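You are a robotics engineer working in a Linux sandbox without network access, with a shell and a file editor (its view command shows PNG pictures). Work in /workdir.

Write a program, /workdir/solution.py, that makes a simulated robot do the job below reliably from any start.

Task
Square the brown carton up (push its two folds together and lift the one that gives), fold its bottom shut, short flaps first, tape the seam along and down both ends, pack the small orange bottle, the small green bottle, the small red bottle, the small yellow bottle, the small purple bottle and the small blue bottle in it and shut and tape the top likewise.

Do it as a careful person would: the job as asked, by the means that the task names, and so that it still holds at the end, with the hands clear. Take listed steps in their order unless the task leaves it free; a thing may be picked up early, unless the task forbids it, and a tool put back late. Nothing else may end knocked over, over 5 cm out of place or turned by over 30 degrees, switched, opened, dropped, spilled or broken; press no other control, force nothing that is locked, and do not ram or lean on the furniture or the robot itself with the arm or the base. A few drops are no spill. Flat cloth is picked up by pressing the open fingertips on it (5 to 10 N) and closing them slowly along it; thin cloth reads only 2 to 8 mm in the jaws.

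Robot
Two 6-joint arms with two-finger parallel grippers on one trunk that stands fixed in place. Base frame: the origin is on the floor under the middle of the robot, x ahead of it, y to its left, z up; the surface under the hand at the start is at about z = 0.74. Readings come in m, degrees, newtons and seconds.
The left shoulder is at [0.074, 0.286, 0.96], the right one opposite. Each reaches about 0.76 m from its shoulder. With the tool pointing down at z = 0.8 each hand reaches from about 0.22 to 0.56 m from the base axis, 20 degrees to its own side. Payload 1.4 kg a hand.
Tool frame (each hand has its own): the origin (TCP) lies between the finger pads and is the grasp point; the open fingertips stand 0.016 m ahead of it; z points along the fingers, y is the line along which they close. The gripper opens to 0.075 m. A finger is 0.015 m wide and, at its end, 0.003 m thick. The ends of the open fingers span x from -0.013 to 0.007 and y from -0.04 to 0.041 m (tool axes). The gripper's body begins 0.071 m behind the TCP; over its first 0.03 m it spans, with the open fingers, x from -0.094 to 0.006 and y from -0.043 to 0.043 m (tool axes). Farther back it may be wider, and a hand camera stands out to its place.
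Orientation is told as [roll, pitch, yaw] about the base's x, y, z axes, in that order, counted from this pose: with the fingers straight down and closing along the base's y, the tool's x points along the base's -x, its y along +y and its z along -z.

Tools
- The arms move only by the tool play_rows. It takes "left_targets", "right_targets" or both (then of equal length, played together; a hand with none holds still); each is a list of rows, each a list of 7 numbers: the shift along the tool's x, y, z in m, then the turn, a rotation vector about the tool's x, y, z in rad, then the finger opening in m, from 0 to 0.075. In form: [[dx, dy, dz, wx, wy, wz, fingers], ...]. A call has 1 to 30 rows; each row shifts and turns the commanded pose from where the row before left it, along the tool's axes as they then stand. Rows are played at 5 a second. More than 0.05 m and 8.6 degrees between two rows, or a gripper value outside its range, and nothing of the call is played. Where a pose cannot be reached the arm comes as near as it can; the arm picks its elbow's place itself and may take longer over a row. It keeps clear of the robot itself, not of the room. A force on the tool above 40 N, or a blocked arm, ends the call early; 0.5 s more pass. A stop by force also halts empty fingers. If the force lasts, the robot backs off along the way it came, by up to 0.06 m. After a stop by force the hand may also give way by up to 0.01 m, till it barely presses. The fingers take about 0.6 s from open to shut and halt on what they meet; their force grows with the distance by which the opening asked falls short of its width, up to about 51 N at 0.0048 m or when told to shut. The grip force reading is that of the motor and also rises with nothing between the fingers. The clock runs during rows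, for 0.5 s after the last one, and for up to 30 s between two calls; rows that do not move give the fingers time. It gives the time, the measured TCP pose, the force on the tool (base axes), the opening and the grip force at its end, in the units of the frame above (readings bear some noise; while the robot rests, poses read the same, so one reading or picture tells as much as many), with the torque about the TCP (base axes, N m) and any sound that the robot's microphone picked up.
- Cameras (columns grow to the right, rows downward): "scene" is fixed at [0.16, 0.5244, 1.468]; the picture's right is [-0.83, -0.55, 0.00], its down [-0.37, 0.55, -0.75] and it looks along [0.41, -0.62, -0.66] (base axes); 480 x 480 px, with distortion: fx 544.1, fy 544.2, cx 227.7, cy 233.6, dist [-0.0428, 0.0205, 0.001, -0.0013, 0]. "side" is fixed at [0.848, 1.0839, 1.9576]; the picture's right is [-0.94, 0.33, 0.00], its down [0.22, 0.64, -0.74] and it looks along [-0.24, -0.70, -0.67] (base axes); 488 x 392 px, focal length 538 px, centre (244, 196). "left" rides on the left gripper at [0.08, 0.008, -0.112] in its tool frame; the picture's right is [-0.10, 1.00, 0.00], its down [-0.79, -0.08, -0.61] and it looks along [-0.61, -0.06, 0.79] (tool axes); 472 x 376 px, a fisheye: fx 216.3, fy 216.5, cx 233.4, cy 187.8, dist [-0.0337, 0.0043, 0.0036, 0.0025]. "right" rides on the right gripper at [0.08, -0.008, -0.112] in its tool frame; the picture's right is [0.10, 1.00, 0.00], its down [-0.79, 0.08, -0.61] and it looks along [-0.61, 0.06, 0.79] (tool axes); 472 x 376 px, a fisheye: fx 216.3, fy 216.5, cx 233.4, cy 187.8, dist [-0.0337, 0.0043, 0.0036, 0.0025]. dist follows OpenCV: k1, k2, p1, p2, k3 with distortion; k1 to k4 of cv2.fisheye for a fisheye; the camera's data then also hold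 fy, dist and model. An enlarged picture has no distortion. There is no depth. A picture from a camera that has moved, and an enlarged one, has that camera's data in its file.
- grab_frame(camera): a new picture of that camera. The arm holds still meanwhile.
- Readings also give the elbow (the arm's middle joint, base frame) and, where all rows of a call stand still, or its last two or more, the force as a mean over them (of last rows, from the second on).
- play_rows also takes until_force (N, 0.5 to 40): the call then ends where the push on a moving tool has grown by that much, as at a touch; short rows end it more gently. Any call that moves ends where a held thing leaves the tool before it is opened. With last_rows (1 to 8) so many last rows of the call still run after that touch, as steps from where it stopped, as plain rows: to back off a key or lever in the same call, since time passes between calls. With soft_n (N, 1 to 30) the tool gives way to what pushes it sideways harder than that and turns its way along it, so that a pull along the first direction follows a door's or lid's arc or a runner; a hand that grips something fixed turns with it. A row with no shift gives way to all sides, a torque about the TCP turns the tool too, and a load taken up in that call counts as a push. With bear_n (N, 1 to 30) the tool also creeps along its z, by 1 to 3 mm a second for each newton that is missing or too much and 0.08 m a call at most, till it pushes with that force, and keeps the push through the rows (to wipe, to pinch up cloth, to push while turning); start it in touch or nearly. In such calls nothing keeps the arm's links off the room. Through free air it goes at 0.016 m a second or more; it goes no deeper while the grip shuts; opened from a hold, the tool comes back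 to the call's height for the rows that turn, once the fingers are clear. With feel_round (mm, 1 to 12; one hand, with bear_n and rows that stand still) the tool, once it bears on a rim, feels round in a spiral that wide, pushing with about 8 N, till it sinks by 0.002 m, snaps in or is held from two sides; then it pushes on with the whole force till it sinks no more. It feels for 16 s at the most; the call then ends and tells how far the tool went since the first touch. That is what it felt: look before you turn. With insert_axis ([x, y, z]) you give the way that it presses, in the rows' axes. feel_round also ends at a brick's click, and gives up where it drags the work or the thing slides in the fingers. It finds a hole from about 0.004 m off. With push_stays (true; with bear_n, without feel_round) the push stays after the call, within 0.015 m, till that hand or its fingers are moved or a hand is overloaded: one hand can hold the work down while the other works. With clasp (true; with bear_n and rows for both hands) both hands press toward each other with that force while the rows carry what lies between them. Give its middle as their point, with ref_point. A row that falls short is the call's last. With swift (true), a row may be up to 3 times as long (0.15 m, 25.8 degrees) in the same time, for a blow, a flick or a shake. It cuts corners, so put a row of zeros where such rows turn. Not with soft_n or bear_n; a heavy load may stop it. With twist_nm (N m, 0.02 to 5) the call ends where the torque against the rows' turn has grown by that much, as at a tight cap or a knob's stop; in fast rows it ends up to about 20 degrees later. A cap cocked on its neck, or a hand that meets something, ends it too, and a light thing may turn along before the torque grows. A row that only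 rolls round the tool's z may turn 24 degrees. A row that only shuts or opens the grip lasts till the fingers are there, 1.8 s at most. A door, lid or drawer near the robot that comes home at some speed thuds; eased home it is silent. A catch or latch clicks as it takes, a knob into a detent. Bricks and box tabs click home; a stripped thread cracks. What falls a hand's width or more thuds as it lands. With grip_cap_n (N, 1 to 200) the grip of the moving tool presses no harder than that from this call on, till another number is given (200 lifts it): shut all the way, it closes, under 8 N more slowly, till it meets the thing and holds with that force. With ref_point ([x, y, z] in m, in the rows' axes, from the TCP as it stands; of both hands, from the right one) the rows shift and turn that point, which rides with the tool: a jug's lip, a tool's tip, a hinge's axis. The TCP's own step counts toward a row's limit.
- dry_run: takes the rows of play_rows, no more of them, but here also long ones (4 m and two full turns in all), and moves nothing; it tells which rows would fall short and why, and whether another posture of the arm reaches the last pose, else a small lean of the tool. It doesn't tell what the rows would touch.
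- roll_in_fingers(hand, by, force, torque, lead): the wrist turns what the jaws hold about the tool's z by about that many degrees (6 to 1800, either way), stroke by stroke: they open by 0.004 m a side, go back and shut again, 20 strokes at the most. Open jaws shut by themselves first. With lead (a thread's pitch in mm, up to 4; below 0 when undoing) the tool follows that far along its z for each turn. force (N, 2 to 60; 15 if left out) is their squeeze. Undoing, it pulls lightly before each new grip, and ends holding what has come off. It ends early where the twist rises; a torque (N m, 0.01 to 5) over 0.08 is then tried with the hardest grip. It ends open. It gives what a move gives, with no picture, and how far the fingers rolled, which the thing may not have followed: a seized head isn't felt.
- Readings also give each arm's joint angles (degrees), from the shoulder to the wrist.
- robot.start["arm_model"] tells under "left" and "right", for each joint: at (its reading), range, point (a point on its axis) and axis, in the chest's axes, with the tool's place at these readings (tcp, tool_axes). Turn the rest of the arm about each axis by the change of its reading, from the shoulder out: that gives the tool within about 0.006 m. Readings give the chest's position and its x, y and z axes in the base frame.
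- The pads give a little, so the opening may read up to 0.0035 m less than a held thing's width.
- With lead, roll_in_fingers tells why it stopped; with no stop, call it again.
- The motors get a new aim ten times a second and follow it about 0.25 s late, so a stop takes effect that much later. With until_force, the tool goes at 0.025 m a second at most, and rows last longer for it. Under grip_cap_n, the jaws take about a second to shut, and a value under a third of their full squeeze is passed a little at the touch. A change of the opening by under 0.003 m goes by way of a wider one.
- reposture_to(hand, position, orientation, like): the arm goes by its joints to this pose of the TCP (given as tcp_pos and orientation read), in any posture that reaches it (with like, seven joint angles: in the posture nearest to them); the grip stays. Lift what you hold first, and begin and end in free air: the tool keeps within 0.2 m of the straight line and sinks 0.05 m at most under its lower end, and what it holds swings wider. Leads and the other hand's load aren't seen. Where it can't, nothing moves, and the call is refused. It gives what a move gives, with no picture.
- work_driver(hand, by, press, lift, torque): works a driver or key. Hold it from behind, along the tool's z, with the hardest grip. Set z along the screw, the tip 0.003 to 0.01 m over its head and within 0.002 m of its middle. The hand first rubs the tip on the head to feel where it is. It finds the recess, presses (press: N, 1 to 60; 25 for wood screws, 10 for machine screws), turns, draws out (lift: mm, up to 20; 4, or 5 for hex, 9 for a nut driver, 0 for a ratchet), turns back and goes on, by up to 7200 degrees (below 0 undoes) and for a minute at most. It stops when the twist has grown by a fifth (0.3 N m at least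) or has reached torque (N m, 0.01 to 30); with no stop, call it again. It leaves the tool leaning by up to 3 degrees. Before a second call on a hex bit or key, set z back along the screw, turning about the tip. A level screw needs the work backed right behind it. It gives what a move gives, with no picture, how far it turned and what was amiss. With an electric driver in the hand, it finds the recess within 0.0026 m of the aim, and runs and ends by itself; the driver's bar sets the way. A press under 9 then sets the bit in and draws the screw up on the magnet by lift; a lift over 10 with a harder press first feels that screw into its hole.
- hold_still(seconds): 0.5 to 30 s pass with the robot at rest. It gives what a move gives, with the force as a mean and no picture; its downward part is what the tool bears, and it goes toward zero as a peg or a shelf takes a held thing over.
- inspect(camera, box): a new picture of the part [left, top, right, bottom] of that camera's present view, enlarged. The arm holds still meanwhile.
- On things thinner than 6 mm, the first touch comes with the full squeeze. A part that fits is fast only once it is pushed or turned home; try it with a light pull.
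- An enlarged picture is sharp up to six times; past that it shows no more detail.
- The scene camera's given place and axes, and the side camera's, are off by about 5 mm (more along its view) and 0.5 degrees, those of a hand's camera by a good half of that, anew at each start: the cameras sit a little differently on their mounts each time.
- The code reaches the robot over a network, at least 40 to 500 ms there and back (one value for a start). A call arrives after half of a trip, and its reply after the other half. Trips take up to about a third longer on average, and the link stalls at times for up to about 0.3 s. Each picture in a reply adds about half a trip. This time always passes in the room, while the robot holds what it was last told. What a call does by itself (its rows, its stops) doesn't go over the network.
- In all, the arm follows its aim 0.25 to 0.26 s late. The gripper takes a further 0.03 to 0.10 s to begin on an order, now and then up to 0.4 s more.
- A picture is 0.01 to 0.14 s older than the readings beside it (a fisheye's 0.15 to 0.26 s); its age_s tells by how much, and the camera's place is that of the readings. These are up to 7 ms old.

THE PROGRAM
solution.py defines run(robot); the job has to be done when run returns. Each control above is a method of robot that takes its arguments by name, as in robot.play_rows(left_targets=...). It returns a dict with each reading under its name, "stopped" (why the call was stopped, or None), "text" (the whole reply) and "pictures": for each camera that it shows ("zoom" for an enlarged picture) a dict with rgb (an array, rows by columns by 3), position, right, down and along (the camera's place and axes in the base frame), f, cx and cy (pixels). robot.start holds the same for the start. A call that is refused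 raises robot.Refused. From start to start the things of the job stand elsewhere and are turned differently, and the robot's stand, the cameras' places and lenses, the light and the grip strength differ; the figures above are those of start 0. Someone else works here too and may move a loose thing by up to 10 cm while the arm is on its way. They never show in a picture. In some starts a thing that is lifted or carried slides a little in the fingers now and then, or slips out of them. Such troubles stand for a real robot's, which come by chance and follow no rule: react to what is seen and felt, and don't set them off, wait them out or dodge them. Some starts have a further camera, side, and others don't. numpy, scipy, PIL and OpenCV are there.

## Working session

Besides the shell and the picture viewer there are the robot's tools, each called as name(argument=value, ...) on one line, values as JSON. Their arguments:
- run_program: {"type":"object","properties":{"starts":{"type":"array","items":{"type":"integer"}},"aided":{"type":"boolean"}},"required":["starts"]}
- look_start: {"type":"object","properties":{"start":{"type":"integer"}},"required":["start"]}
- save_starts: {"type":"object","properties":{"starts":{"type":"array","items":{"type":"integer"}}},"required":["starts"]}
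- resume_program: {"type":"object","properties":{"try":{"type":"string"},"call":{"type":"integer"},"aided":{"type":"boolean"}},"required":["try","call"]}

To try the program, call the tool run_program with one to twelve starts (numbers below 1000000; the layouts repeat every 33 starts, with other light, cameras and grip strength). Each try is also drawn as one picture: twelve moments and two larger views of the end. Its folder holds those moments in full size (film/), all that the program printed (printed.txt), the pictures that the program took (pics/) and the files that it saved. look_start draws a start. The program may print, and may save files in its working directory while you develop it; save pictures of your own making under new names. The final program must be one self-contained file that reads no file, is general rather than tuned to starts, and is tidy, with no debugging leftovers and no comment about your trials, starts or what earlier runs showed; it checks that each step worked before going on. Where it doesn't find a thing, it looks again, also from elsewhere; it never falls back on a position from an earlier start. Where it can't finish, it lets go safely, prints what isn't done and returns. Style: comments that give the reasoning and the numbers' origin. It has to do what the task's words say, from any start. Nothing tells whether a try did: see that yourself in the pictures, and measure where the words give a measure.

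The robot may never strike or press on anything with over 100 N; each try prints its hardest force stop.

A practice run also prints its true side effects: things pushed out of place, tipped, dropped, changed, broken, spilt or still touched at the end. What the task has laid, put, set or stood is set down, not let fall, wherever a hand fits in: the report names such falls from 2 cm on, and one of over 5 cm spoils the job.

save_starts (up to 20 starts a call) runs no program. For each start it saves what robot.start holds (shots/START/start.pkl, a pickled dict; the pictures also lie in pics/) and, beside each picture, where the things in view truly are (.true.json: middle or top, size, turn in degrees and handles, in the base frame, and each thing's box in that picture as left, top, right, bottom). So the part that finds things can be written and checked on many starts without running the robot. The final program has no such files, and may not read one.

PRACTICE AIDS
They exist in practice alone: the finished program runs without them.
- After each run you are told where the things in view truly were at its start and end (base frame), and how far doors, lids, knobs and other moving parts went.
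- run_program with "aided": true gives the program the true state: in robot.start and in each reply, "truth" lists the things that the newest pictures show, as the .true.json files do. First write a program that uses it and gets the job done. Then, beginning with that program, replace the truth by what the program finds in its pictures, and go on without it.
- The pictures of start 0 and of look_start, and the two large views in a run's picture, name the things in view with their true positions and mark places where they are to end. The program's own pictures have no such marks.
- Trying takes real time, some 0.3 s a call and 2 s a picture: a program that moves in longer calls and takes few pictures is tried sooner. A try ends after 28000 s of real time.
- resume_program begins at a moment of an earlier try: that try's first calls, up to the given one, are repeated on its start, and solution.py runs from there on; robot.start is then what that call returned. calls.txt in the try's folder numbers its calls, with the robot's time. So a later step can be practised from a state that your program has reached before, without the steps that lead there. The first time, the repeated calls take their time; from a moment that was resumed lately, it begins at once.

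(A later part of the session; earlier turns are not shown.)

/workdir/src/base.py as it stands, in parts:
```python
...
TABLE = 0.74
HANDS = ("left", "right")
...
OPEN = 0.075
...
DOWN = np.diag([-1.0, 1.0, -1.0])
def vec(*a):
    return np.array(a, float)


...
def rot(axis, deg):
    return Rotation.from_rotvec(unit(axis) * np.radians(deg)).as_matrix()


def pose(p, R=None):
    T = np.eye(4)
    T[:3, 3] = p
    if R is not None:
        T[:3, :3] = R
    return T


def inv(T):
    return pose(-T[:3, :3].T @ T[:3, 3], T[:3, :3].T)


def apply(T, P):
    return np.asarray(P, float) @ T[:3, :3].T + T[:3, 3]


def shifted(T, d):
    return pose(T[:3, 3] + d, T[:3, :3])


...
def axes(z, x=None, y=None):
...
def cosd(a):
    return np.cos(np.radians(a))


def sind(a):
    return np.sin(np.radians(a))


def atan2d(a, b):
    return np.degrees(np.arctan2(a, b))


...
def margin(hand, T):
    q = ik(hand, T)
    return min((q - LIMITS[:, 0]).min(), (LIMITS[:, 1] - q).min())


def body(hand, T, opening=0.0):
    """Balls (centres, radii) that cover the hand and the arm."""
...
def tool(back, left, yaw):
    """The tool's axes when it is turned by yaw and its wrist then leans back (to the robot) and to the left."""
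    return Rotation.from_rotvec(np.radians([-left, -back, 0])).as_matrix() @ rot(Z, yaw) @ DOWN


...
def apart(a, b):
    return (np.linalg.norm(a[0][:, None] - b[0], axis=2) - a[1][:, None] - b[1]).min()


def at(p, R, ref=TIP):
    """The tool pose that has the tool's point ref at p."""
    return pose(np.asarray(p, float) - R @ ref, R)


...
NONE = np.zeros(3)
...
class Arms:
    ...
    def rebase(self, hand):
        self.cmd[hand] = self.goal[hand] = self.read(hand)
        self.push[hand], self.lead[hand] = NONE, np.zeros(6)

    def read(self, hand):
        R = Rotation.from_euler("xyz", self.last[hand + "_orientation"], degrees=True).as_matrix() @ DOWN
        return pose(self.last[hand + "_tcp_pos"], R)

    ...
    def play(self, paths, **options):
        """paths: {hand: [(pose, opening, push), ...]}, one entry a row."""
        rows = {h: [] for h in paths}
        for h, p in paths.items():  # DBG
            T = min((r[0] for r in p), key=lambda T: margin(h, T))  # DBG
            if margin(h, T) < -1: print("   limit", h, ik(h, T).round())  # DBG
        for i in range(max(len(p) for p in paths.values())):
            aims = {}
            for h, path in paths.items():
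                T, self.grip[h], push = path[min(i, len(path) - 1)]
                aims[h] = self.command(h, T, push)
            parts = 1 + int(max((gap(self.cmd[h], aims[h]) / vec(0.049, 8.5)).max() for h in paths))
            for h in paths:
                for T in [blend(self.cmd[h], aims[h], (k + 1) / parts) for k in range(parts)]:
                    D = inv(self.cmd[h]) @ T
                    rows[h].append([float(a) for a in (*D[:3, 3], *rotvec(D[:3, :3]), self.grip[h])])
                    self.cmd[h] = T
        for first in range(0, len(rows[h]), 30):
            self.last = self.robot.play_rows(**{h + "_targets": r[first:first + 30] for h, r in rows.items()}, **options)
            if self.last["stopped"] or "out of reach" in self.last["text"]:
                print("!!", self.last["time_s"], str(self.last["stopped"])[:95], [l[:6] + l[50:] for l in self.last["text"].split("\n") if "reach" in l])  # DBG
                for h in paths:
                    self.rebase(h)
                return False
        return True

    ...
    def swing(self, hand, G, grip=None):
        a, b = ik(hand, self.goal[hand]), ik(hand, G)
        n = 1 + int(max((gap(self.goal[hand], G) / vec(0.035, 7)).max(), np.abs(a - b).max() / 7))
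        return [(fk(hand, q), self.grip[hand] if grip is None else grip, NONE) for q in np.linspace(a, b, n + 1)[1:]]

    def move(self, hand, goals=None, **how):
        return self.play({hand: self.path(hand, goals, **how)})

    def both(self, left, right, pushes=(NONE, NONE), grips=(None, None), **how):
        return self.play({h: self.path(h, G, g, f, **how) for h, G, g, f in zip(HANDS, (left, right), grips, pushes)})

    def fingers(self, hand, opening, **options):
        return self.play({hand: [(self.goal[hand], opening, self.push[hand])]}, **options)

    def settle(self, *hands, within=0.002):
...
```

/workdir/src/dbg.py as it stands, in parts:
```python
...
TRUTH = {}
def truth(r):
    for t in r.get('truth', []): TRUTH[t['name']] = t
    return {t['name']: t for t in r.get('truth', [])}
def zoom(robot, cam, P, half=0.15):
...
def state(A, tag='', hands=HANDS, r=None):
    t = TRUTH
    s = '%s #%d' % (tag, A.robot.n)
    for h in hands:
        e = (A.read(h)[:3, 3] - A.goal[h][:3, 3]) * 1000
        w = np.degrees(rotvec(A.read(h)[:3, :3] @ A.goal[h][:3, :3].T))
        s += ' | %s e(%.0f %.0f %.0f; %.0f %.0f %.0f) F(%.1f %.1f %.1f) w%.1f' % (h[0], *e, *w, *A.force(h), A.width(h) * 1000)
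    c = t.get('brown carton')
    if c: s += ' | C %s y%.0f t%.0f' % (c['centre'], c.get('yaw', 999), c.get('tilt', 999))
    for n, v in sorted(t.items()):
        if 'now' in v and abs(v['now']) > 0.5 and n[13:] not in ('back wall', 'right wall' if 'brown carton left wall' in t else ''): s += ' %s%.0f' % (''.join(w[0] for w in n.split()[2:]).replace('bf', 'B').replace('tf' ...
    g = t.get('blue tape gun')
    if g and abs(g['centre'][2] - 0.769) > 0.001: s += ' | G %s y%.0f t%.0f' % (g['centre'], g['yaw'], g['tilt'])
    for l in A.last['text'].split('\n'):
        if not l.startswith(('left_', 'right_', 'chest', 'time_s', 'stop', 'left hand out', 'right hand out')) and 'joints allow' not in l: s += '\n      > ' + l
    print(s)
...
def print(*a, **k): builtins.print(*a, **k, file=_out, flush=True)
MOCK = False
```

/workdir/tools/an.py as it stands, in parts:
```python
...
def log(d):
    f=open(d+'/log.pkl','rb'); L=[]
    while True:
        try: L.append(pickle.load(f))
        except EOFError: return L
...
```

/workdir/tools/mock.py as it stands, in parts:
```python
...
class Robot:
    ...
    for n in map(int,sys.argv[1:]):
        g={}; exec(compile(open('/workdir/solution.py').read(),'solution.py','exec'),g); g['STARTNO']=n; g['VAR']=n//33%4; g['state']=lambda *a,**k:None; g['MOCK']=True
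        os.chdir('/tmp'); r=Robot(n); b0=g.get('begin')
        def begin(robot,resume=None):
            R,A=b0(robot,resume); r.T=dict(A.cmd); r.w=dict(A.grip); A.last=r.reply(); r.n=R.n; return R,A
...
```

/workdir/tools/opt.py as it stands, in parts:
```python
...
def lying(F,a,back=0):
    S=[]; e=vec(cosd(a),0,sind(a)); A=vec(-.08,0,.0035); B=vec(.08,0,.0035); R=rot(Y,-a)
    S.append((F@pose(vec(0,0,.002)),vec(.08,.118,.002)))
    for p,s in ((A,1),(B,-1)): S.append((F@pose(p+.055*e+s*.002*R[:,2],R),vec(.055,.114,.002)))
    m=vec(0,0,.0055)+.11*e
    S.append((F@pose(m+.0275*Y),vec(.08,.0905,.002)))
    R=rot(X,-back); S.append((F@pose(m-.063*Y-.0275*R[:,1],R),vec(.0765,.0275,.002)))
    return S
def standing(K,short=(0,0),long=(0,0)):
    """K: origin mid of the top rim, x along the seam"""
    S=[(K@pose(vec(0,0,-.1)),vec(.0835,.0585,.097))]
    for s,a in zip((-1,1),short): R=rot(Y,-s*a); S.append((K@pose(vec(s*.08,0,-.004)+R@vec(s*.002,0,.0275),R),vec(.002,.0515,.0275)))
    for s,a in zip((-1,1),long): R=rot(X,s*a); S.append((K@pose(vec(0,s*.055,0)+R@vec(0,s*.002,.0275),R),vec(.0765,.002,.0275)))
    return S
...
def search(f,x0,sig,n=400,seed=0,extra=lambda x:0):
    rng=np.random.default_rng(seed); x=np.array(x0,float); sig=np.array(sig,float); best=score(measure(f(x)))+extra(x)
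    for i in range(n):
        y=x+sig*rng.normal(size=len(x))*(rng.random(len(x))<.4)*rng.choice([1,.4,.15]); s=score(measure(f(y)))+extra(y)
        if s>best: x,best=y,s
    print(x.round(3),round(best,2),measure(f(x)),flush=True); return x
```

resume_program(try="017_start26", call=15, aided=true)

```text
start 26: the program ran to its end; ended at 72 s after 32 calls; force stops 0; side effects: none; picture: runs/021_start26/film.png
truly, at the start (base frame, m): brown carton middle [0.453, 0.131, 0.742], turned -90.0 degrees; small orange bottle middle [0.37, -0.137, 0.793], turned -54.0 degrees; brown carton inside top [0.397, 0.131, 0.798], turned -90.0 degrees; small green bottle middle [0.567, -0.192, 0.793], turned -57.0 degrees; small red bottle middle [0.482, -0.103, 0.793], turned -4.0 degrees; small yellow bottle middle [0.449, -0.196, 0.793], turned 25.0 degrees; small purple bottle middle [0.359, -0.297, 0.793], turned -174.0 degrees; small blue bottle middle [0.421, -0.268, 0.793], turned 178.0 degrees; brown carton back bottom flap middle [0.363, 0.021, 0.749], turned to 0.0 degrees (shut 90.0, open 0.0); brown carton front bottom flap middle [0.363, 0.131, 0.742], turned to 0.0 degrees (shut 90.0, open 0.0); brown carton left bottom flap middle [0.366, 0.156, 0.748], turned to 0.0 degrees (shut 90.0, open 0.0); brown carton back wall middle [0.454, 0.021, 0.749], turned to 178.0 degrees (shut 90.0, open 0.0); brown carton left wall middle [0.453, 0.156, 0.748], turned to 2.0 degrees (shut 90.0, open 0.0); brown carton back top flap middle [0.545, 0.022, 0.749], turned to 0.0 degrees (shut 90.0, open 0.0); brown carton left top flap middle [0.54, 0.157, 0.748], turned to 0.0 degrees (shut 90.0, open 0.0); brown carton front top flap middle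 [0.544, 0.131, 0.742], turned to 0.0 degrees (shut 90.0, open 0.0)
truly, at the end (base frame, m): brown carton middle [0.436, 0.242, 0.742], turned -76.0 degrees; small orange bottle middle [0.37, -0.137, 0.793], turned -54.0 degrees; brown carton inside top [0.381, 0.227, 0.798], turned -76.0 degrees; small green bottle middle [0.567, -0.192, 0.793], turned -57.0 degrees; small red bottle middle [0.483, -0.102, 0.793], turned -4.0 degrees; small yellow bottle middle [0.449, -0.196, 0.793], turned 25.0 degrees; small purple bottle middle [0.359, -0.297, 0.793], turned -174.0 degrees; small blue bottle middle [0.421, -0.268, 0.793], turned 178.0 degrees; brown carton left bottom flap middle [0.345, 0.247, 0.762], turned to 0.4 degrees (shut 90.0, open 0.0); brown carton front bottom flap middle [0.348, 0.219, 0.742], turned to 1.1 degrees (shut 90.0, open 0.0); brown carton left wall middle [0.429, 0.269, 0.762], turned to 17.1 degrees (shut 90.0, open 0.0); brown carton back bottom flap middle [0.384, 0.12, 0.8], turned to -50.0 degrees (shut 90.0, open 0.0); brown carton right bottom flap middle [0.385, 0.091, 0.758], turned to -0.1 degrees (shut 90.0, open 0.0); brown carton back wall middle [0.462, 0.14, 0.778], turned to 162.9 degrees (shut 90.0, open 0.0); brown carton right wall middle [0.469, 0.112, 0.758], turned to 17.1 degrees (shut 90.0, open 0.0); brown carton left top flap middle [0.513, 0.29, 0.762], turned to 0.1 degrees (shut 90.0, open 0.0)
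truly, parts that move: brown carton back bottom flap turns from 90 (shut) to 0 (open) degrees: 0 at the start, -91.3 to 0 on the way, -50 at the end; brown carton front bottom flap turns from 90 (shut) to 0 (open) degrees: 0 at the start, -1.5 to 1.3 on the way, 1.1 at the end; brown carton left bottom flap turns from 90 (shut) to 0 (open) degrees: 0 at the start, 0 to 5 on the way, 0.4 at the end; brown carton back wall turns from 90 (shut) to 0 (open) degrees: 178 at the start, 102 to 178 on the way, 162.9 at the end; brown carton left wall turns from 90 (shut) to 0 (open) degrees: 2 at the start, 2 to 78 on the way, 17.1 at the end; brown carton back top flap turns from 90 (shut) to 0 (open) degrees: 0 at the start, -0.4 to 0 on the way, -0.3 at the end; brown carton left top flap turns from 90 (shut) to 0 (open) degrees: 0 at the start, 0 to 0.1 on the way, 0.1 at the end; brown carton front top flap turns from 90 (shut) to 0 (open) degrees: 0 at the start, 0 to 0.8 on the way, 0.7 at the end
```

```bash
cd /workdir; cat $(tools/last 1)/out.txt; tools/show 2 2
```

```text
pin? #23 | l e(2 -0 3; -0 -1 0) F(0.5 -0.1 2.4) w0.0 | r e(0 -1 -2; -0 -0 0) F(0.9 1.8 0.0) w64.7 | C [0.457, 0.13, 0.742] y-95 t0 bB-50 fT1 lw2
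!! 37.3 None ["left hrm can: row 3 (row 3: the arm would meet the robot's body; short by 0.008 m and 1.0 degrees)"]
pin #24 | l e(0 0 0; 0 0 0) F(-3.9 1.2 11.5) w0.0 | r e(0 -1 -2; -0 -0 0) F(1.2 1.1 -0.1) w64.7 | C [0.457, 0.13, 0.742] y-95 t0 bB-50 fT1 lw2
grip #29 | l e(-0 0 -1; -1 -2 0) F(-1.5 0.8 9.8) w0.0 | r e(6 -2 4; -0 -1 -1) F(0.6 -0.0 -0.4) w2.7 | C [0.459, 0.13, 0.742] y-95 t0 bB-80 fT1 lw3
!! 44.5 None ["left hrm can: row 4 (row 4: the arm would meet the robot's body; short by 0.016 m and 3.0 degrees)"]
w15 #30 | l e(0 0 0; 0 0 0) F(-6.0 -1.1 20.9) w0.0 | r e(0 0 0; 0 0 0) F(5.3 4.4 -12.9) w2.7 | C [0.46, 0.129, 0.742] y-95 t0 bB-81 fT1 lB1 lw5
!! 45.4 None ["left hrm can: row 1 (row 1: the arm would meet the robot's body; short by 0.014 m and 3.0 degrees)"]
w40 #31 | l e(0 0 0; 0 0 0) F(-8.0 3.0 24.9) w0.0 | r e(0 0 0; 0 0 0) F(5.1 3.3 -15.8) w2.7 | C [0.461, 0.128, 0.744] y-95 t2 bB-80 fT1 lB1 lw5
!! 46.4 None ["left hrm can: row 1 (row 1: the arm would meet the robot's body; short by 0.015 m and 3.0 degrees)"]
w65 #32 | l e(0 0 0; 0 0 0) F(-8.8 2.7 27.0) w0.0 | r e(0 0 0; 0 0 0) F(5.1 0.8 -16.9) w2.7 | C [0.462, 0.127, 0.748] y-95 t4 bB-80 fT1 lB1 lw6
!! 47.3 None ["left hrm can: row 1 (row 1: the arm would meet the robot's body; short by 0.012 m and 3.0 degrees)"]
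w90 #33 | l e(0 0 0; 0 0 0) F(-9.2 2.9 28.1) w0.0 | r e(0 0 0; 0 0 0) F(3.8 -1.1 -17.7) w2.7 | C [0.462, 0.128, 0.75] y-95 t6 bB-81 fT1 lB1 lw7
!! 48.3 None ["left hrm can: row 1 (row 1: the arm would meet the robot's body; short by 0.011 m and 3.0 degrees)"]
w115 #34 | l e(0 0 0; 0 0 0) F(-11.1 2.2 30.1) w0.0 | r e(0 0 0; 0 0 0) F(3.8 -3.0 -17.5) w2.7 | C [0.462, 0.128, 0.753] y-95 t8 bB-81 fT1 lB2 lw8
!! 52.3 stopped in row 15 (right hand): the arm was blocked; the commanded pose is now the measured one ['right arm can: row 14 (row 14: the arm would meet the other arm; short by 0.007 m and 1.0 degrees)']
w #35 | l e(0 0 0; 0 0 0) F(-1.6 1.9 4.6) w0.0 | r e(0 0 0; 0 0 0) F(1.4 -3.0 -0.4) w2.6 | C [0.455, 0.156, 0.743] y-96 t1 bB-83 fB1 fT1 lB5 lw78 rB-4
   limit left [ 30. -14. 182. -42.  86. -79.]
out #36 | l e(14 2 16; -0 -3 2) F(0.9 0.3 0.6) w0.0 | r e(-2 -1 -1; -0 1 0) F(-0.5 -0.3 -0.1) w2.6 | C [0.44, 0.208, 0.758] y-95 t9 bB-73 fB-2 fT1 lB1 lw47 rB-2
w135 #37 | r e(-13 -24 -32; -6 5 -2) F(-1.6 -4.7 1.8) w2.6 | C [0.463, 0.279, 0.743] y-96 t1 bB-85 fT1 lB1 lw18 rB-2
w150 #38 | r e(-8 -14 -21; -3 3 -2) F(-1.4 -3.4 1.7) w2.6 | C [0.47, 0.311, 0.745] y-95 t2 bB-83 fT1 lB1 lw9 rB-2
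w165 #39 | r e(-2 -4 -7; -0 2 -1) F(-2.0 -4.6 3.3) w2.6 | C [0.477, 0.335, 0.745] y-95 t3 bB-82 fT1 lB1 lw2 rB-2
w176 #40 | r e(2 5 1; 2 1 -1) F(-2.2 -4.1 3.5) w2.7 | C [0.482, 0.35, 0.742] y-95 t0 bB-82 fT1 lw2
up #43 | r e(-0 5 -3; 0 -0 0) F(1.3 2.1 0.2) w2.6 | C [0.431, 0.252, 0.803] y-92 t28 bB-54 fT1 lw19
released #45 | C [0.436, 0.242, 0.742] y-76 t0 bB-50 fB1 fT1 lw17
free #46 | C [0.436, 0.242, 0.742] y-76 t0 bB-50 fB1 fT1 lw17
```

View /workdir/v/a.png

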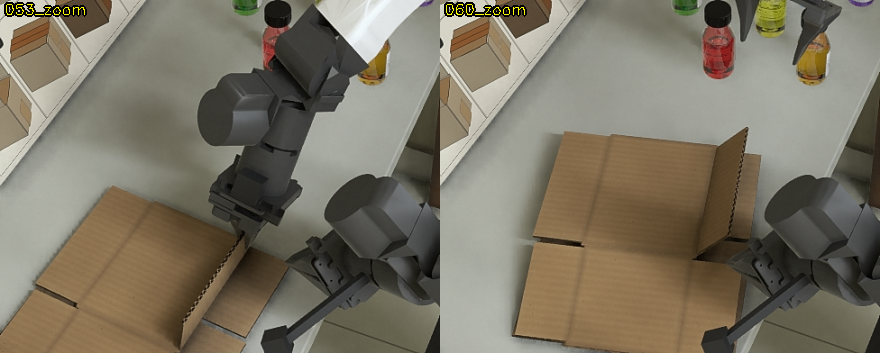

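```bash
cd /workdir
python3 - <<'E'
s=open('/workdir/src/base.py').read()
s=s.replace('''                for h in paths:
                    self.rebase(h)
                return False''','''            if self.last["stopped"]:
                for h in paths:
                    self.rebase(h)
                return False''').replace('''or "out of reach" in self.last["text"]:''','''or "out of reach" in self.last["text"]:  # DBG''')
open('/workdir/src/base.py','w').write(s)
s=open('/workdir/tools/mock.py').read()
s=s.replace("g['MOCK']=True","g['MOCK']=True; Ar=g['Arms']; Ar.read=(lambda f: lambda s,h: s.goal[h] if h in s.goal else f(s,h))(Ar.read)")
open('/workdir/tools/mock.py','w').write(s)
E
cat > src/e8.py <<'E'

def frame():
    c = TRUTH['brown carton']; return pose(vec(*c['centre'][:2], TABLE), rot(Z, c['yaw']))
def run(robot):
    robot, A = begin(robot, (19, 27))
    F = frame(); u, v = F[:3, 0], F[:3, 1]
    P = lambda a, b, z: apply(F, vec(a, b, z))
    RG = lambda a: rot(u, np.interp(a, [38, 70], [25, 8])) @ rot(v, np.interp(a, [38, 80, 120, 176], [25, 48, 55, 35])) @ axes(-Z, x=u)
    e = lambda a: u * cosd(a) + Z * sind(a)
    p0 = P(0.04, -0.063, 0.005) + 0.11 * e(38); ref = apply(inv(A.goal['right']), p0)
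    G = lambda a: at(p0 + 0.11 * (e(a) - e(38)), RG(a), ref)
    for a in (60, 80, 100, 115):
        f = 4 * e(a + 90)
        A.both(None, G(a), (-8 * Z - 2 * max(f[2], 0) * Z - (f @ u) * u * 0.5, f), speed=0.05); state(A, 'w%d' % a)
    A.both(None, G(120), (NONE, -8 * Z), speed=0.05); state(A, 'w')
    A.move('left', [shifted(A.read('left'), 0.012 * Z), shifted(A.goal['left'], 0.04 * Z - 0.04 * v - 0.02 * u), shifted(A.goal['left'], 0.2 * Z - 0.03 * v - 0.15 * u)]); state(A, 'out')
    for a in (135, 150, 165, 176):
        A.move('right', G(a), push=-0.55 / 0.11 / -cosd(a) * Z, speed=0.05); state(A, 'w%d' % a, ['right'])
    zoom(robot, 'side', P(0, 0, 0.05), 0.2)
    A.move('right', [G(a) for a in range(170, 85, -10)], speed=0.06); state(A, 'up', ['right'])
    A.fingers('right', 0.06); A.last = robot.hold_still(seconds=2); state(A, 'released', [])
    A.move('right', shifted(A.goal['right'], 0.06 * Z + 0.06 * u - 0.01 * v)); state(A, 'free', [])
    zoom(robot, 'side', P(0, 0, 0.05), 0.2)
E
tools/mk base.py dbg.py e8.py; python3 tools/mock.py 26
```

```text
   call 32: arms -12 mm apart
   call 33: arms -13 mm apart
mock 26 ok 23 s 43 calls
```

```bash
cd /workdir/tools; cat > t.py <<'E'
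from opt import *
L=[l for l in log('/workdir/runs/019_start26') if l['n']==27][0]; c=L['truth']['brown carton']
F=pose(vec(*c['centre'][:2],.74),rot(Z,c['yaw'])); u,v=F[:3,0],F[:3,1]; e=lambda a:u*cosd(a)+Z*sind(a)
p0=apply(F,vec(.04,-.063,.005))+.11*e(38); ref=apply(inv(L['arms']['goal']['right']),p0); BL=body('left',L['arms']['cmd']['left'])
for a in (80,100,120):
  for b in (8,-5,-15):
    print(a,b,[(l,int(1000*apart(BL,body('right',T))),int(margin('right',T))) for l in (10,25,40,55) for T in [at(p0+.11*(e(a)-e(38)),rot(u,b)@rot(v,l)@axes(-Z,x=u),ref)]])
E
python3 t.py
```

```text
80 8 [(10, 65, 21), (25, 69, 48), (40, 76, 68), (55, 85, 55)]
80 -5 [(10, 87, -26), (25, 89, 32), (40, 91, 57), (55, 92, 47)]
80 -15 [(10, 94, -95), (25, 95, 16), (40, 95, 46), (55, 95, 40)]
100 8 [(10, 48, -12), (25, 57, 43), (40, 57, 69), (55, 61, 58)]
100 -5 [(10, 86, -96), (25, 83, 25), (40, 79, 55), (55, 78, 49)]
100 -15 [(10, 93, -166), (25, 91, -16), (40, 89, 44), (55, 87, 43)]
120 8 [(10, 58, -73), (25, 43, 40), (40, 35, 69), (55, 35, 61)]
120 -5 [(10, 85, -157), (25, 71, 3), (40, 60, 55), (55, 54, 52)]
120 -15 [(10, 102, -227), (25, 92, -66), (40, 79, 42), (55, 69, 45)]
```

```bash
cd /workdir; sed -i "s/np.interp(a, \[38, 70\], \[25, 8\])/np.interp(a, [38, 70, 115, 150], [25, 8, -5, 5])/; s/A.both(None, G(120), (NONE, -8 \* Z)/A.both(None, G(120), (-5 * Z, -7 * Z)/" src/e8.py; tools/mk base.py dbg.py e8.py; python3 tools/mock.py 26
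```

```text
mock 26 ok 23 s 43 calls
```

resume_program(try="019_start26", call=27, aided=true)

```text
start 26: the program ran to its end; ended at 70 s after 17 calls; force stops 0; side effects: none; picture: runs/022_start26/film.png
truly, at the start (base frame, m): brown carton middle [0.453, 0.131, 0.742], turned -90.0 degrees; small orange bottle middle [0.37, -0.137, 0.793], turned -54.0 degrees; brown carton inside top [0.397, 0.131, 0.798], turned -90.0 degrees; small green bottle middle [0.567, -0.192, 0.793], turned -57.0 degrees; small red bottle middle [0.482, -0.103, 0.793], turned -4.0 degrees; small yellow bottle middle [0.449, -0.196, 0.793], turned 25.0 degrees; small purple bottle middle [0.359, -0.297, 0.793], turned -174.0 degrees; small blue bottle middle [0.421, -0.268, 0.793], turned 178.0 degrees; brown carton back bottom flap middle [0.363, 0.021, 0.749], turned to 0.0 degrees (shut 90.0, open 0.0); brown carton front bottom flap middle [0.363, 0.131, 0.742], turned to 0.0 degrees (shut 90.0, open 0.0); brown carton left bottom flap middle [0.366, 0.156, 0.748], turned to 0.0 degrees (shut 90.0, open 0.0); brown carton back wall middle [0.454, 0.021, 0.749], turned to 178.0 degrees (shut 90.0, open 0.0); brown carton left wall middle [0.453, 0.156, 0.748], turned to 2.0 degrees (shut 90.0, open 0.0); brown carton back top flap middle [0.545, 0.022, 0.749], turned to 0.0 degrees (shut 90.0, open 0.0); brown carton left top flap middle [0.54, 0.157, 0.748], turned to 0.0 degrees (shut 90.0, open 0.0); brown carton front top flap middle [0.544, 0.131, 0.742], turned to 0.0 degrees (shut 90.0, open 0.0)
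truly, at the end (base frame, m): brown carton middle [0.486, 0.126, 0.742], turned -94.0 degrees; small orange bottle middle [0.37, -0.137, 0.793], turned -54.0 degrees; brown carton inside top [0.43, 0.131, 0.798], turned -94.0 degrees; small green bottle middle [0.567, -0.192, 0.793], turned -57.0 degrees; small red bottle middle [0.483, -0.102, 0.793], turned -4.0 degrees; small yellow bottle middle [0.449, -0.196, 0.793], turned 25.0 degrees; small purple bottle middle [0.359, -0.297, 0.793], turned -174.0 degrees; small blue bottle middle [0.421, -0.268, 0.793], turned 178.0 degrees; brown carton right bottom flap middle [0.393, 0.046, 0.798], turned to -8.7 degrees (shut 90.0, open 0.0); brown carton back bottom flap middle [0.407, 0.13, 0.878], turned to -53.2 degrees (shut 90.0, open 0.0); brown carton left bottom flap middle [0.406, 0.213, 0.799], turned to 1.4 degrees (shut 90.0, open 0.0); brown carton right wall middle [0.48, 0.043, 0.799], turned to 88.3 degrees (shut 90.0, open 0.0); brown carton back wall middle [0.486, 0.123, 0.855], turned to 91.7 degrees (shut 90.0, open 0.0); brown carton left wall middle [0.492, 0.207, 0.799], turned to 88.3 degrees (shut 90.0, open 0.0); brown carton right top flap middle [0.566, 0.037, 0.798], turned to 0.9 degrees (shut 90.0, open 0.0); brown carton front bottom flap middle [0.396, 0.133, 0.742], turned to 0.2 degrees (shut 90.0, open 0.0)
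truly, parts that move: brown carton back bottom flap turns from 90 (shut) to 0 (open) degrees: 0 at the start, -93.8 to 0 on the way, -53.2 at the end; brown carton front bottom flap turns from 90 (shut) to 0 (open) degrees: 0 at the start, 0 to 0.2 on the way, 0.2 at the end; brown carton left bottom flap turns from 90 (shut) to 0 (open) degrees: 0 at the start, 0 to 2 on the way, 1.4 at the end; brown carton back wall turns from 90 (shut) to 0 (open) degrees: 178 at the start, 45 to 178 on the way, 91.7 at the end; brown carton left wall turns from 90 (shut) to 0 (open) degrees: 2 at the start, 2 to 135 on the way, 88.3 at the end; brown carton back top flap turns from 90 (shut) to 0 (open) degrees: 0 at the start, -0.4 to 0 on the way, -0.4 at the end; brown carton left top flap turns from 90 (shut) to 0 (open) degrees: 0 at the start, 0 to 0 on the way, 0 at the end; brown carton front top flap turns from 90 (shut) to 0 (open) degrees: 0 at the start, 0 to 0.8 on the way, 0.8 at the end
```

```bash
cd /workdir; cat $(tools/last 1)/out.txt; tools/show 2 2
```

```text
w60 #28 | l e(11 -9 10; -1 -3 -1) F(-4.6 2.9 16.6) w0.0 | r e(5 -5 -6; -2 -2 -2) F(-0.5 -1.8 -4.4) w2.6 | C [0.475, 0.131, 0.742] y-96 t0 bB-76 fT1 lw51
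w80 #29 | l e(12 -10 11; -1 -3 -1) F(-3.1 2.3 13.6) w0.0 | r e(3 -8 1; -3 -2 -1) F(-2.5 -4.4 3.2) w2.7 | C [0.475, 0.131, 0.742] y-96 t0 bB-84 fT1 lw67
w100 #30 | l e(12 -10 12; -1 -3 -1) F(-1.6 3.0 11.2) w0.0 | r e(2 5 11; 1 -1 0) F(-2.8 -4.4 4.4) w2.6 | C [0.475, 0.131, 0.742] y-96 t0 bB-90 fT1 lw93 rB-9
w115 #31 | l e(13 -10 12; -1 -3 -1) F(-3.2 2.8 12.2) w0.0 | r e(1 6 16; 1 -2 0) F(-2.1 -3.9 5.3) w2.6 | C [0.475, 0.131, 0.742] y-96 t0 bB-94 fT1 lw108 rB-22
w #32 | l e(14 -8 13; -1 -4 -0) F(-2.9 2.1 9.7) w0.0 | r e(2 6 14; 1 -1 -0) F(-1.0 0.8 12.3) w2.6 | C [0.475, 0.131, 0.742] y-96 t0 bB-93 fT1 lw114 rB-25
out #33 | l e(7 1 11; -0 -3 1) F(0.0 -0.1 0.1) w0.0 | r e(3 10 12; 2 -2 0) F(-0.9 2.7 10.1) w2.6 | C [0.475, 0.131, 0.742] y-96 t1 bB-93 fT1 lw118 rB-9
w135 #34 | r e(2 15 11; 4 -2 2) F(-1.1 0.9 5.6) w2.6 | C [0.477, 0.13, 0.746] y-93 t3 bB-88 fT1 lw135 rB-9
w150 #35 | r e(6 16 35; 5 -2 2) F(-3.6 -5.7 12.3) w2.6 | C [0.483, 0.139, 0.751] y-95 t7 bB-84 fT1 lB2 lw135 rB-9
w165 #36 | r e(16 31 58; 9 -5 2) F(-3.5 -4.3 12.5) w2.6 | C [0.497, 0.163, 0.753] y-96 t8 bB-81 fT1 lB2 lw135 rB-9
!! 58.3 stopped in row 2 (right hand): the arm was blocked; the commanded pose is now the measured one []
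w176 #37 | r e(0 0 0; 0 0 0) F(-2.0 -2.1 4.7) w2.6 | C [0.505, 0.177, 0.754] y-97 t9 bB-80 fT1 lB2 lw135 rB-9
up #40 | r e(11 12 18; 3 -4 1) F(2.0 1.4 2.3) w2.6 | C [0.48, 0.123, 0.746] y-95 t3 bB-85 fT1 lB1 lw135 rB-9 rT1
released #42 | C [0.486, 0.126, 0.742] y-94 t0 bB-53 fT1 lB1 lw135 rB-9 rT1
free #43 | C [0.486, 0.126, 0.742] y-94 t0 bB-53 fT1 lB1 lw88 rB-9 rT1
```

View /workdir/v/a.png

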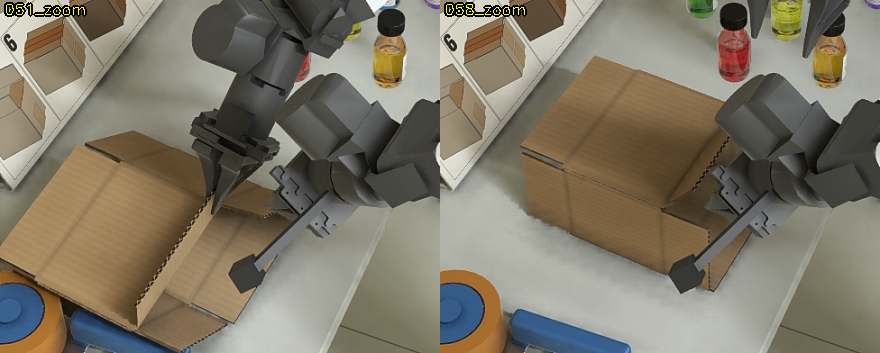

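```bash
cd /workdir/tools
python3 - <<'E'
s=open('/workdir/src/dbg.py').read()
i=s.index("    for n, v in sorted(t.items())"); j=s.index("    g = t.get(")
s=s[:i]+'''    for n, v in sorted(truth(A.last).items()):
        if 'wall' in n and ' W' not in s: s += ' W%.0f' % (180 - v['now'] if 'back' in n else v['now'])
        if 'flap' in n and abs(v['now']) > 2: s += ' %s%.0f' % (''.join(w[0] for w in n.split()[2:]).replace('bf', 'B').replace('tf', 'T'), v['now'])
'''+s[j:]
s=s.replace("    c = t.get('brown carton')","    c = truth(A.last).get('brown carton')")
open('/workdir/src/dbg.py','w').write(s)
E
cat > t.py <<'E'
from opt import *
SP=((.44,.02),(.44,.13),(.50,.02),(.50,.13))
def turn(p):
    fr=[]
    for x,y in SP:
        for a in (0,45,90):
            M=pose(vec(x,y,.74+.058*cosd(a)+(.066 if low else .118)*sind(a)),rot(Y,a))
            box=[(M,vec(.118,.0835,.0585)),(pose(vec(.5,y+.25,.74)),vec(.2,.11,.055)),(pose(vec(.55,y-.35,.74)),vec(.25,.15,.107))]
            fr.append((M@at(vec(-.015,.0835,.012),tool(*p[0:3])),0,M@at(vec(-.015,-.0835,.012),tool(*p[3:6])),0,box))
    return fr
def both(p):
    global low
    low=0; a=turn(p); low=1; return a+turn(p)[2::3]
for yaw in (0,-60,-100):
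    search(both,[65,35,yaw,65,-35,-yaw],[10,10,20]*2,n=300)
E
python3 t.py
```

```text
[ 70.725  36.93   20.546  80.174 -35.521 -29.736] -2.62 {'lj': (-20.2, 3), 'lc': (-11.5, 0), 'rj': (-30.9, 0), 'rc': (-19.9, 0), 'aa': (144.7, 0)}
[ 75.097  29.478  30.461  59.611 -60.863  54.822] -2.47 {'lj': (-28.1, 3), 'lc': (-15.3, 9), 'rj': (-24.3, 11), 'rc': (-15.6, 9), 'aa': (160.7, 0)}
[  67.308   39.205 -118.491   74.854  -40.724  154.781] -3.04 {'lj': (-35.0, 3), 'lc': (-25.3, 0), 'rj': (-30.6, 0), 'rc': (-19.1, 15), 'aa': (96.9, 0)}
```

```bash
cd /workdir/tools
cat > t.py <<'E'
from opt import *
def f(p):
    fr=[]
    for x,y in ((.45,.02),(.45,.13),(.54,.02),(.54,.13)):
        F=pose(vec(x,y,.74),rot(Z,p[3]))
        H=at(vec(.082+.03*sind(p[1]),-.088,.078),rot(Z,p[1])@rot(X,p[0])@axes(-Z,x=sg*Y))
        S=lying(F,90,52); fr.append((None,0,F@H,0.04,S[:2]+S[3:]+[(pose(vec(.55,y-.32,.74)),vec(.25,.15,.107))]))
        for h in (.118,.066):
            G=pose(vec(.40+(x-.45)*.8,y,.74+h),rot(Z,p[2])@rot(X,-90))@pose(vec(0,0,-.0585))
            fr.append((None,0,G@H,0,[]))
            if h>.1: fr.append((None,0,shifted(G@H,.04*Z),0,[]))
    return fr
for sg in (1,-1):
    search(f,[55,0,-130,-95],[10,0,0,0],n=60)
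    search(f,[55,0,-130,-95],[10,8,0,0],n=150)
E
python3 t.py
```

```text
[  84.21    0.   -130.    -95.  ] -11.28 {'rj': (-135.4, 14), 'rc': (-9.9, 0)}
[  38.409   19.509 -130.     -95.   ] -3.51 {'rj': (-42.1, 8), 'rc': (6.0, 12)}
[  84.21    0.   -130.    -95.  ] -12.9 {'rj': (-154.8, 14), 'rc': (-11.1, 0)}
[  68.681   21.812 -130.     -95.   ] 0.75 {'rj': (11.1, 14), 'rc': (12.7, 12)}
```

```bash
cd /workdir/tools; cat > t.py <<'E'
from opt import *
def onflap(K,n,a,along,rho=.04):
    n=vec(*n); h=.08*n-.004*Z if n[0] else .055*n
    return apply(K,h+rho*(Z*cosd(a)-n*sind(a))+.005*(n*cosd(a)+Z*sind(a))+along*(Y if n[0] else X))
KS=[pose(vec(x,y,.74+h),rot(Z,-130)) for x,y in ((.40,.02),(.40,.13),(.48,.02),(.48,.13)) for h in (.181,.13)]
def fa(p):
    fr=[]
    for K in KS:
        RL=K[:3,:3]@rot(X,p[0])@axes(-Z,x=sg*Y); u=K[:3,0]
        for a in (0,45,92):
            fr.append((at(onflap(K,(-1,0,0),a,p[1])+.038*u,RL),.075,at(onflap(K,(1,0,0),min(a*1.4,92),p[2]),tool(*p[3:6])),0,standing(K,(a,min(a*1.4,92)))))
        for b in (0,40):
            fr.append((at(onflap(K,(-1,0,0),a,p[1])+.038*u,RL),.075,at(onflap(K,(0,1,0),b,p[6]),tool(*p[7:10])),0,standing(K,(a,a),(0,b))))
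    return fr
for sg,l in ((-1,25),(1,-15)):
    search(fa,[l,0,.015,35,-35,45,.03,10,-35,45],[6,.006,.006,8,8,20,.008,8,8,20],n=250,extra=lambda p:-max(0,abs(p[2])-.03)*100-max(0,abs(p[6])-.045)*100)
E
python3 t.py
```

```text
[ 30.592  -0.002   0.03   45.419 -51.395  58.713   0.036  18.83  -46.272  -9.871] 0.7 {'lj': (37.5, 20), 'lc': (15.9, 39), 'rj': (18.8, 5), 'rc': (13.2, 37), 'aa': (24.0, 37)}
[ -1.787  -0.01    0.027  51.736 -40.028  26.901   0.044  26.29  -37.058  62.087] -5.09 {'lj': (-61.1, 9), 'lc': (9.0, 39), 'rj': (20.9, 5), 'rc': (14.7, 37), 'aa': (22.4, 37)}
```

```bash
cd /workdir; cat > src/e9.py <<'E'

def frame():
    c = TRUTH['brown carton']; return pose(vec(*c['centre'][:2], TABLE), rot(Z, c['yaw']))
def rim():
    c = TRUTH['brown carton']; R = rot(Z, c['yaw']); return pose(c['centre'] + R @ vec(0, 0.0568, 0.063), R)
def onflap(K, n, a, along, rho=.04):
    n = vec(*n); h = .08 * n - .004 * Z if n[0] else .055 * n
    return apply(K, h + rho * (Z * cosd(a) - n * sind(a)) + .005 * (n * cosd(a) + Z * sind(a)) + along * (Y if n[0] else X))
def flapforce(K, n, a):
    n = vec(*n); return -(4 if n[0] else 6) * np.clip(a / 15, 0, 1) * K[:3, :3] @ (n * cosd(a) + Z * sind(a))
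def stand(robot, A):
    F = frame(); u, v = F[:3, 0], F[:3, 1]
    H = lambda b: at(vec(.082 + .027 * sind(b), -.059 - .027 * cosd(b), .075), rot(Z, b) @ rot(X, 65) @ axes(-Z, x=-Y))
    A.play({'left': A.swing('left', at(vec(0.33, 0.33, 0.95), DOWN)), 'right': A.swing('right', shifted(F @ H(10), -0.05 * v + 0.09 * Z + 0.02 * u), 0.06)})
    A.move('right', [shifted(F @ H(10), -0.05 * v + 0.02 * Z), F @ H(10)], speed=0.08); A.settle('right'); A.fingers('right', 0); state(A, 'grip', ['right'])
    M0 = F @ pose(0.0585 * Z); hold = inv(M0) @ F @ H(10)
    rows = []
    for s in np.linspace(0, 1, 10):
        a = 88 * s
        rows.append(pose(vec(*(M0[:2, 3] * (1 - s) + s * vec(0.40, 0.09)), TABLE + 0.012 + 0.0585 * cosd(a) + 0.118 * sind(a)), rot(Z, atan2d(u[1], u[0]) * (1 - s) - 130 * s) @ rot(X, -a)) @ hold)
    A.move('right', rows); state(A, 'up', ['right'])
    A.move('right', shifted(rows[-1], -0.012 * Z), speed=0.04); state(A, 'down', ['right'])
    A.fingers('right', 0.05); A.move('right', A.goal['right'] @ pose(-0.06 * Z)); A.move('right', at(vec(0.35, -0.1, 0.97), tool(40, -40, 45)))
    zoom(robot, 'side', vec(0.42, 0.09, 0.85), 0.2); A.fingers('right', 0); state(A, 'stood', [])
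def shut(robot, A, K):
    u, v = K[:3, 0], K[:3, 1]; W = K[:3, :3] @ rot(Z, 130)
    RL = K[:3, :3] @ rot(X, 28) @ axes(-Z, x=-Y); R1 = W @ tool(42, -48, 55); R2 = W @ tool(19, -46, -10)
    L = lambda a: at(onflap(K, -X, a, 0) + 0.033 * u + 0.005 * u * sind(a), RL)
    R = lambda a: at(onflap(K, X, a, 0.025), R1)
    A.play({'left': A.swing('left', shifted(L(-25), 0.05 * Z), OPEN), 'right': A.swing('right', shifted(R(-25), 0.03 * Z + 0.02 * u), 0)})
    A.both(L(-20), R(-20)); A.settle(*HANDS); state(A, 'ready')
    for aa in (np.arange(-15, 30, 5), np.arange(30, 96, 5)):
        A.play({'left': [(L(a), OPEN, flapforce(K, -X, a) * (1 + (a > 85))) for a in aa], 'right': [(R(b), 0, flapforce(K, X, b)) for b in np.interp(aa, [-20, 10, 60, 95], [-20, 10, 85, 95])]}); state(A, 'short')
    zoom(robot, 'side', K[:3, 3], 0.2); robot.grab_frame(camera='left')
    B = lambda a: at(onflap(K, Y, a, 0.036), R2)
    A.move('right', [shifted(R(95), 0.03 * Z + 0.03 * u), at(apply(K, vec(0.12, 0.03, 0.05)), R1), at(apply(K, vec(0.12, 0.12, 0.03)), R2), B(-80)]); state(A, 'round')
    for aa in (np.arange(-70, 0, 6), np.arange(0, 42, 5)):
        A.play({'left': [(L(95), OPEN, -8 * Z - flapforce(K, Y, a + 50) @ v * v * 0) for a in aa], 'right': [(B(a), 0, -6 * np.clip((a + 50) / 20, 0, 1) * (v * cosd(a) + Z * sind(a))) for a in aa]}); state(A, 'far')
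    zoom(robot, 'side', K[:3, 3], 0.2); robot.grab_frame(camera='left')
def run(robot):
    robot, A = begin(robot, (22, 43))
    stand(robot, A)
    shut(robot, A, pose(vec(.4, .09, .921), rot(Z, -130)) if MOCK else rim())
E
tools/mk base.py dbg.py e9.py; python3 tools/mock.py 26
```

```text
   call 62: arms 3 mm apart
mock 26 ok 41 s 64 calls
```

resume_program(try="022_start26", call=43, aided=true)

```text
start 26: the program ran to its end; ended at 119 s after 27 calls; force stops 0; side effects: order carton back is still touched; order carton left bottom is still touched; order carton back bottom is still touched; picture: runs/023_start26/film.png
truly, at the start (base frame, m): brown carton middle [0.453, 0.131, 0.742], turned -90.0 degrees; small orange bottle middle [0.37, -0.137, 0.793], turned -54.0 degrees; brown carton inside top [0.397, 0.131, 0.798], turned -90.0 degrees; small green bottle middle [0.567, -0.192, 0.793], turned -57.0 degrees; small red bottle middle [0.482, -0.103, 0.793], turned -4.0 degrees; small yellow bottle middle [0.449, -0.196, 0.793], turned 25.0 degrees; small purple bottle middle [0.359, -0.297, 0.793], turned -174.0 degrees; small blue bottle middle [0.421, -0.268, 0.793], turned 178.0 degrees; brown carton back bottom flap middle [0.363, 0.021, 0.749], turned to 0.0 degrees (shut 90.0, open 0.0); brown carton front bottom flap middle [0.363, 0.131, 0.742], turned to 0.0 degrees (shut 90.0, open 0.0); brown carton left bottom flap middle [0.366, 0.156, 0.748], turned to 0.0 degrees (shut 90.0, open 0.0); brown carton back wall middle [0.454, 0.021, 0.749], turned to 178.0 degrees (shut 90.0, open 0.0); brown carton left wall middle [0.453, 0.156, 0.748], turned to 2.0 degrees (shut 90.0, open 0.0); brown carton back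 top flap middle [0.545, 0.022, 0.749], turned to 0.0 degrees (shut 90.0, open 0.0); brown carton left top flap middle [0.54, 0.157, 0.748], turned to 0.0 degrees (shut 90.0, open 0.0); brown carton front top flap middle [0.544, 0.131, 0.742], turned to 0.0 degrees (shut 90.0, open 0.0)
truly, at the end (base frame, m): brown carton middle [0.318, 0.104, 0.854], turned -131.0 degrees; small orange bottle middle [0.37, -0.137, 0.793], turned -54.0 degrees; brown carton inside top [0.353, 0.074, 0.92], turned -131.0 degrees; small green bottle middle [0.567, -0.192, 0.793], turned -57.0 degrees; small red bottle middle [0.483, -0.102, 0.793], turned -4.0 degrees; small yellow bottle middle [0.449, -0.196, 0.793], turned 25.0 degrees; small purple bottle middle [0.359, -0.297, 0.793], turned -174.0 degrees; small blue bottle middle [0.421, -0.268, 0.793], turned 178.0 degrees; brown carton back bottom flap middle [0.397, 0.027, 0.962], turned to -30.4 degrees (shut 90.0, open 0.0); brown carton left bottom flap middle [0.4, 0.135, 0.95], turned to 3.1 degrees (shut 90.0, open 0.0); brown carton left wall middle [0.412, 0.126, 0.864], turned to 86.5 degrees (shut 90.0, open 0.0); brown carton back wall middle [0.398, 0.025, 0.874], turned to 93.5 degrees (shut 90.0, open 0.0); brown carton front bottom flap middle [0.308, 0.113, 0.944], turned to 5.3 degrees (shut 90.0, open 0.0); brown carton right bottom flap middle [0.312, 0.03, 0.934], turned to 65.6 degrees (shut 90.0, open 0.0); brown carton right wall middle [0.304, 0.003, 0.864], turned to 86.5 degrees (shut 90.0, open 0.0); brown carton left top flap middle [0.423, 0.115, 0.779], turned to 1.3 degrees (shut 90.0, open 0.0)
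truly, parts that move: brown carton back bottom flap turns from 90 (shut) to 0 (open) degrees: 0 at the start, -93.8 to 0 on the way, -30.4 at the end; brown carton front bottom flap turns from 90 (shut) to 0 (open) degrees: 0 at the start, -4 to 21 on the way, 5.3 at the end; brown carton left bottom flap turns from 90 (shut) to 0 (open) degrees: 0 at the start, 0 to 7.2 on the way, 3.1 at the end; brown carton back wall turns from 90 (shut) to 0 (open) degrees: 178 at the start, 45 to 178 on the way, 93.5 at the end; brown carton left wall turns from 90 (shut) to 0 (open) degrees: 2 at the start, 2 to 135 on the way, 86.5 at the end; brown carton back top flap turns from 90 (shut) to 0 (open) degrees: 0 at the start, -0.4 to 0 on the way, -0.4 at the end; brown carton left top flap turns from 90 (shut) to 0 (open) degrees: 0 at the start, 0 to 1.3 on the way, 1.3 at the end; brown carton front top flap turns from 90 (shut) to 0 (open) degrees: 0 at the start, 0 to 0 on the way, 0 at the end
```

```bash
cd /workdir; cat $(tools/last 1)/out.txt; tools/show 5 5 360
```

```text
grip #48 | r e(-0 0 -1; -1 0 1) F(-0.3 -0.5 0.1) w2.5 | C [0.484, 0.118, 0.743] y-91 t1 bB-53 W94 rB-10
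up #49 | r e(1 -3 -10; -3 1 -0) F(2.7 0.7 -0.4) w2.5 | C [0.358, 0.11, 0.859] y-121 t86 bB-53 W82 rB-6
down #50 | r e(-2 -2 -2; -1 2 -0) F(2.3 -0.2 4.9) w2.5 | C [0.354, 0.113, 0.858] y-122 t87 bB-53 W82 rB-6
stood #56 | C [0.357, 0.112, 0.858] y-122 t90 bB-53 W82 rB-6
ready #61 | l e(-1 -1 -2; -0 0 0) F(-2.1 0.3 -0.1) w74.7 | r e(-2 -1 -3; -1 0 0) F(1.0 0.4 0.1) w0.0 | C [0.366, 0.091, 0.859] y-119 t90 bB-53 W83 rB-6
short #62 | l e(0 5 -9; 1 1 1) F(3.8 3.7 2.4) w75.0 | r e(0 -4 -1; -1 1 -1) F(-4.1 -6.4 3.9) w0.0 | C [0.375, 0.104, 0.858] y-116 t90 bB-53 W86 lB7 rB18
short #63 | l e(-1 8 -2; 1 1 2) F(2.2 2.8 17.1) w74.9 | r e(-6 -5 -11; -2 2 -0) F(0.4 -0.1 5.9) w0.0 | C [0.352, 0.082, 0.858] y-118 t90 bB-53 W86 fB-4 rB120
round #66 | l e(-3 8 -8; 2 1 2) F(-0.6 0.8 14.1) w74.7 | r e(-1 -4 -2; -1 1 -0) F(-1.0 -0.9 -0.9) w0.0 | C [0.346, 0.081, 0.858] y-122 t88 bB-45 W92 fB2 rB66
far #67 | l e(-20 18 -16; 4 5 1) F(-1.4 1.9 11.9) w74.8 | r e(-20 6 -5; 0 5 2) F(3.6 -1.7 -0.1) w0.0 | C [0.33, 0.091, 0.856] y-122 t81 bB-26 W85 fB21 rB67
far #68 | l e(-22 25 -19; 6 6 2) F(-2.0 2.8 11.4) w74.9 | r e(-21 -4 -20; -3 6 1) F(3.6 -0.4 0.9) w0.0 | C [0.318, 0.104, 0.854] y-131 t80 bB-30 W86 fB5 lB3 rB66
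```

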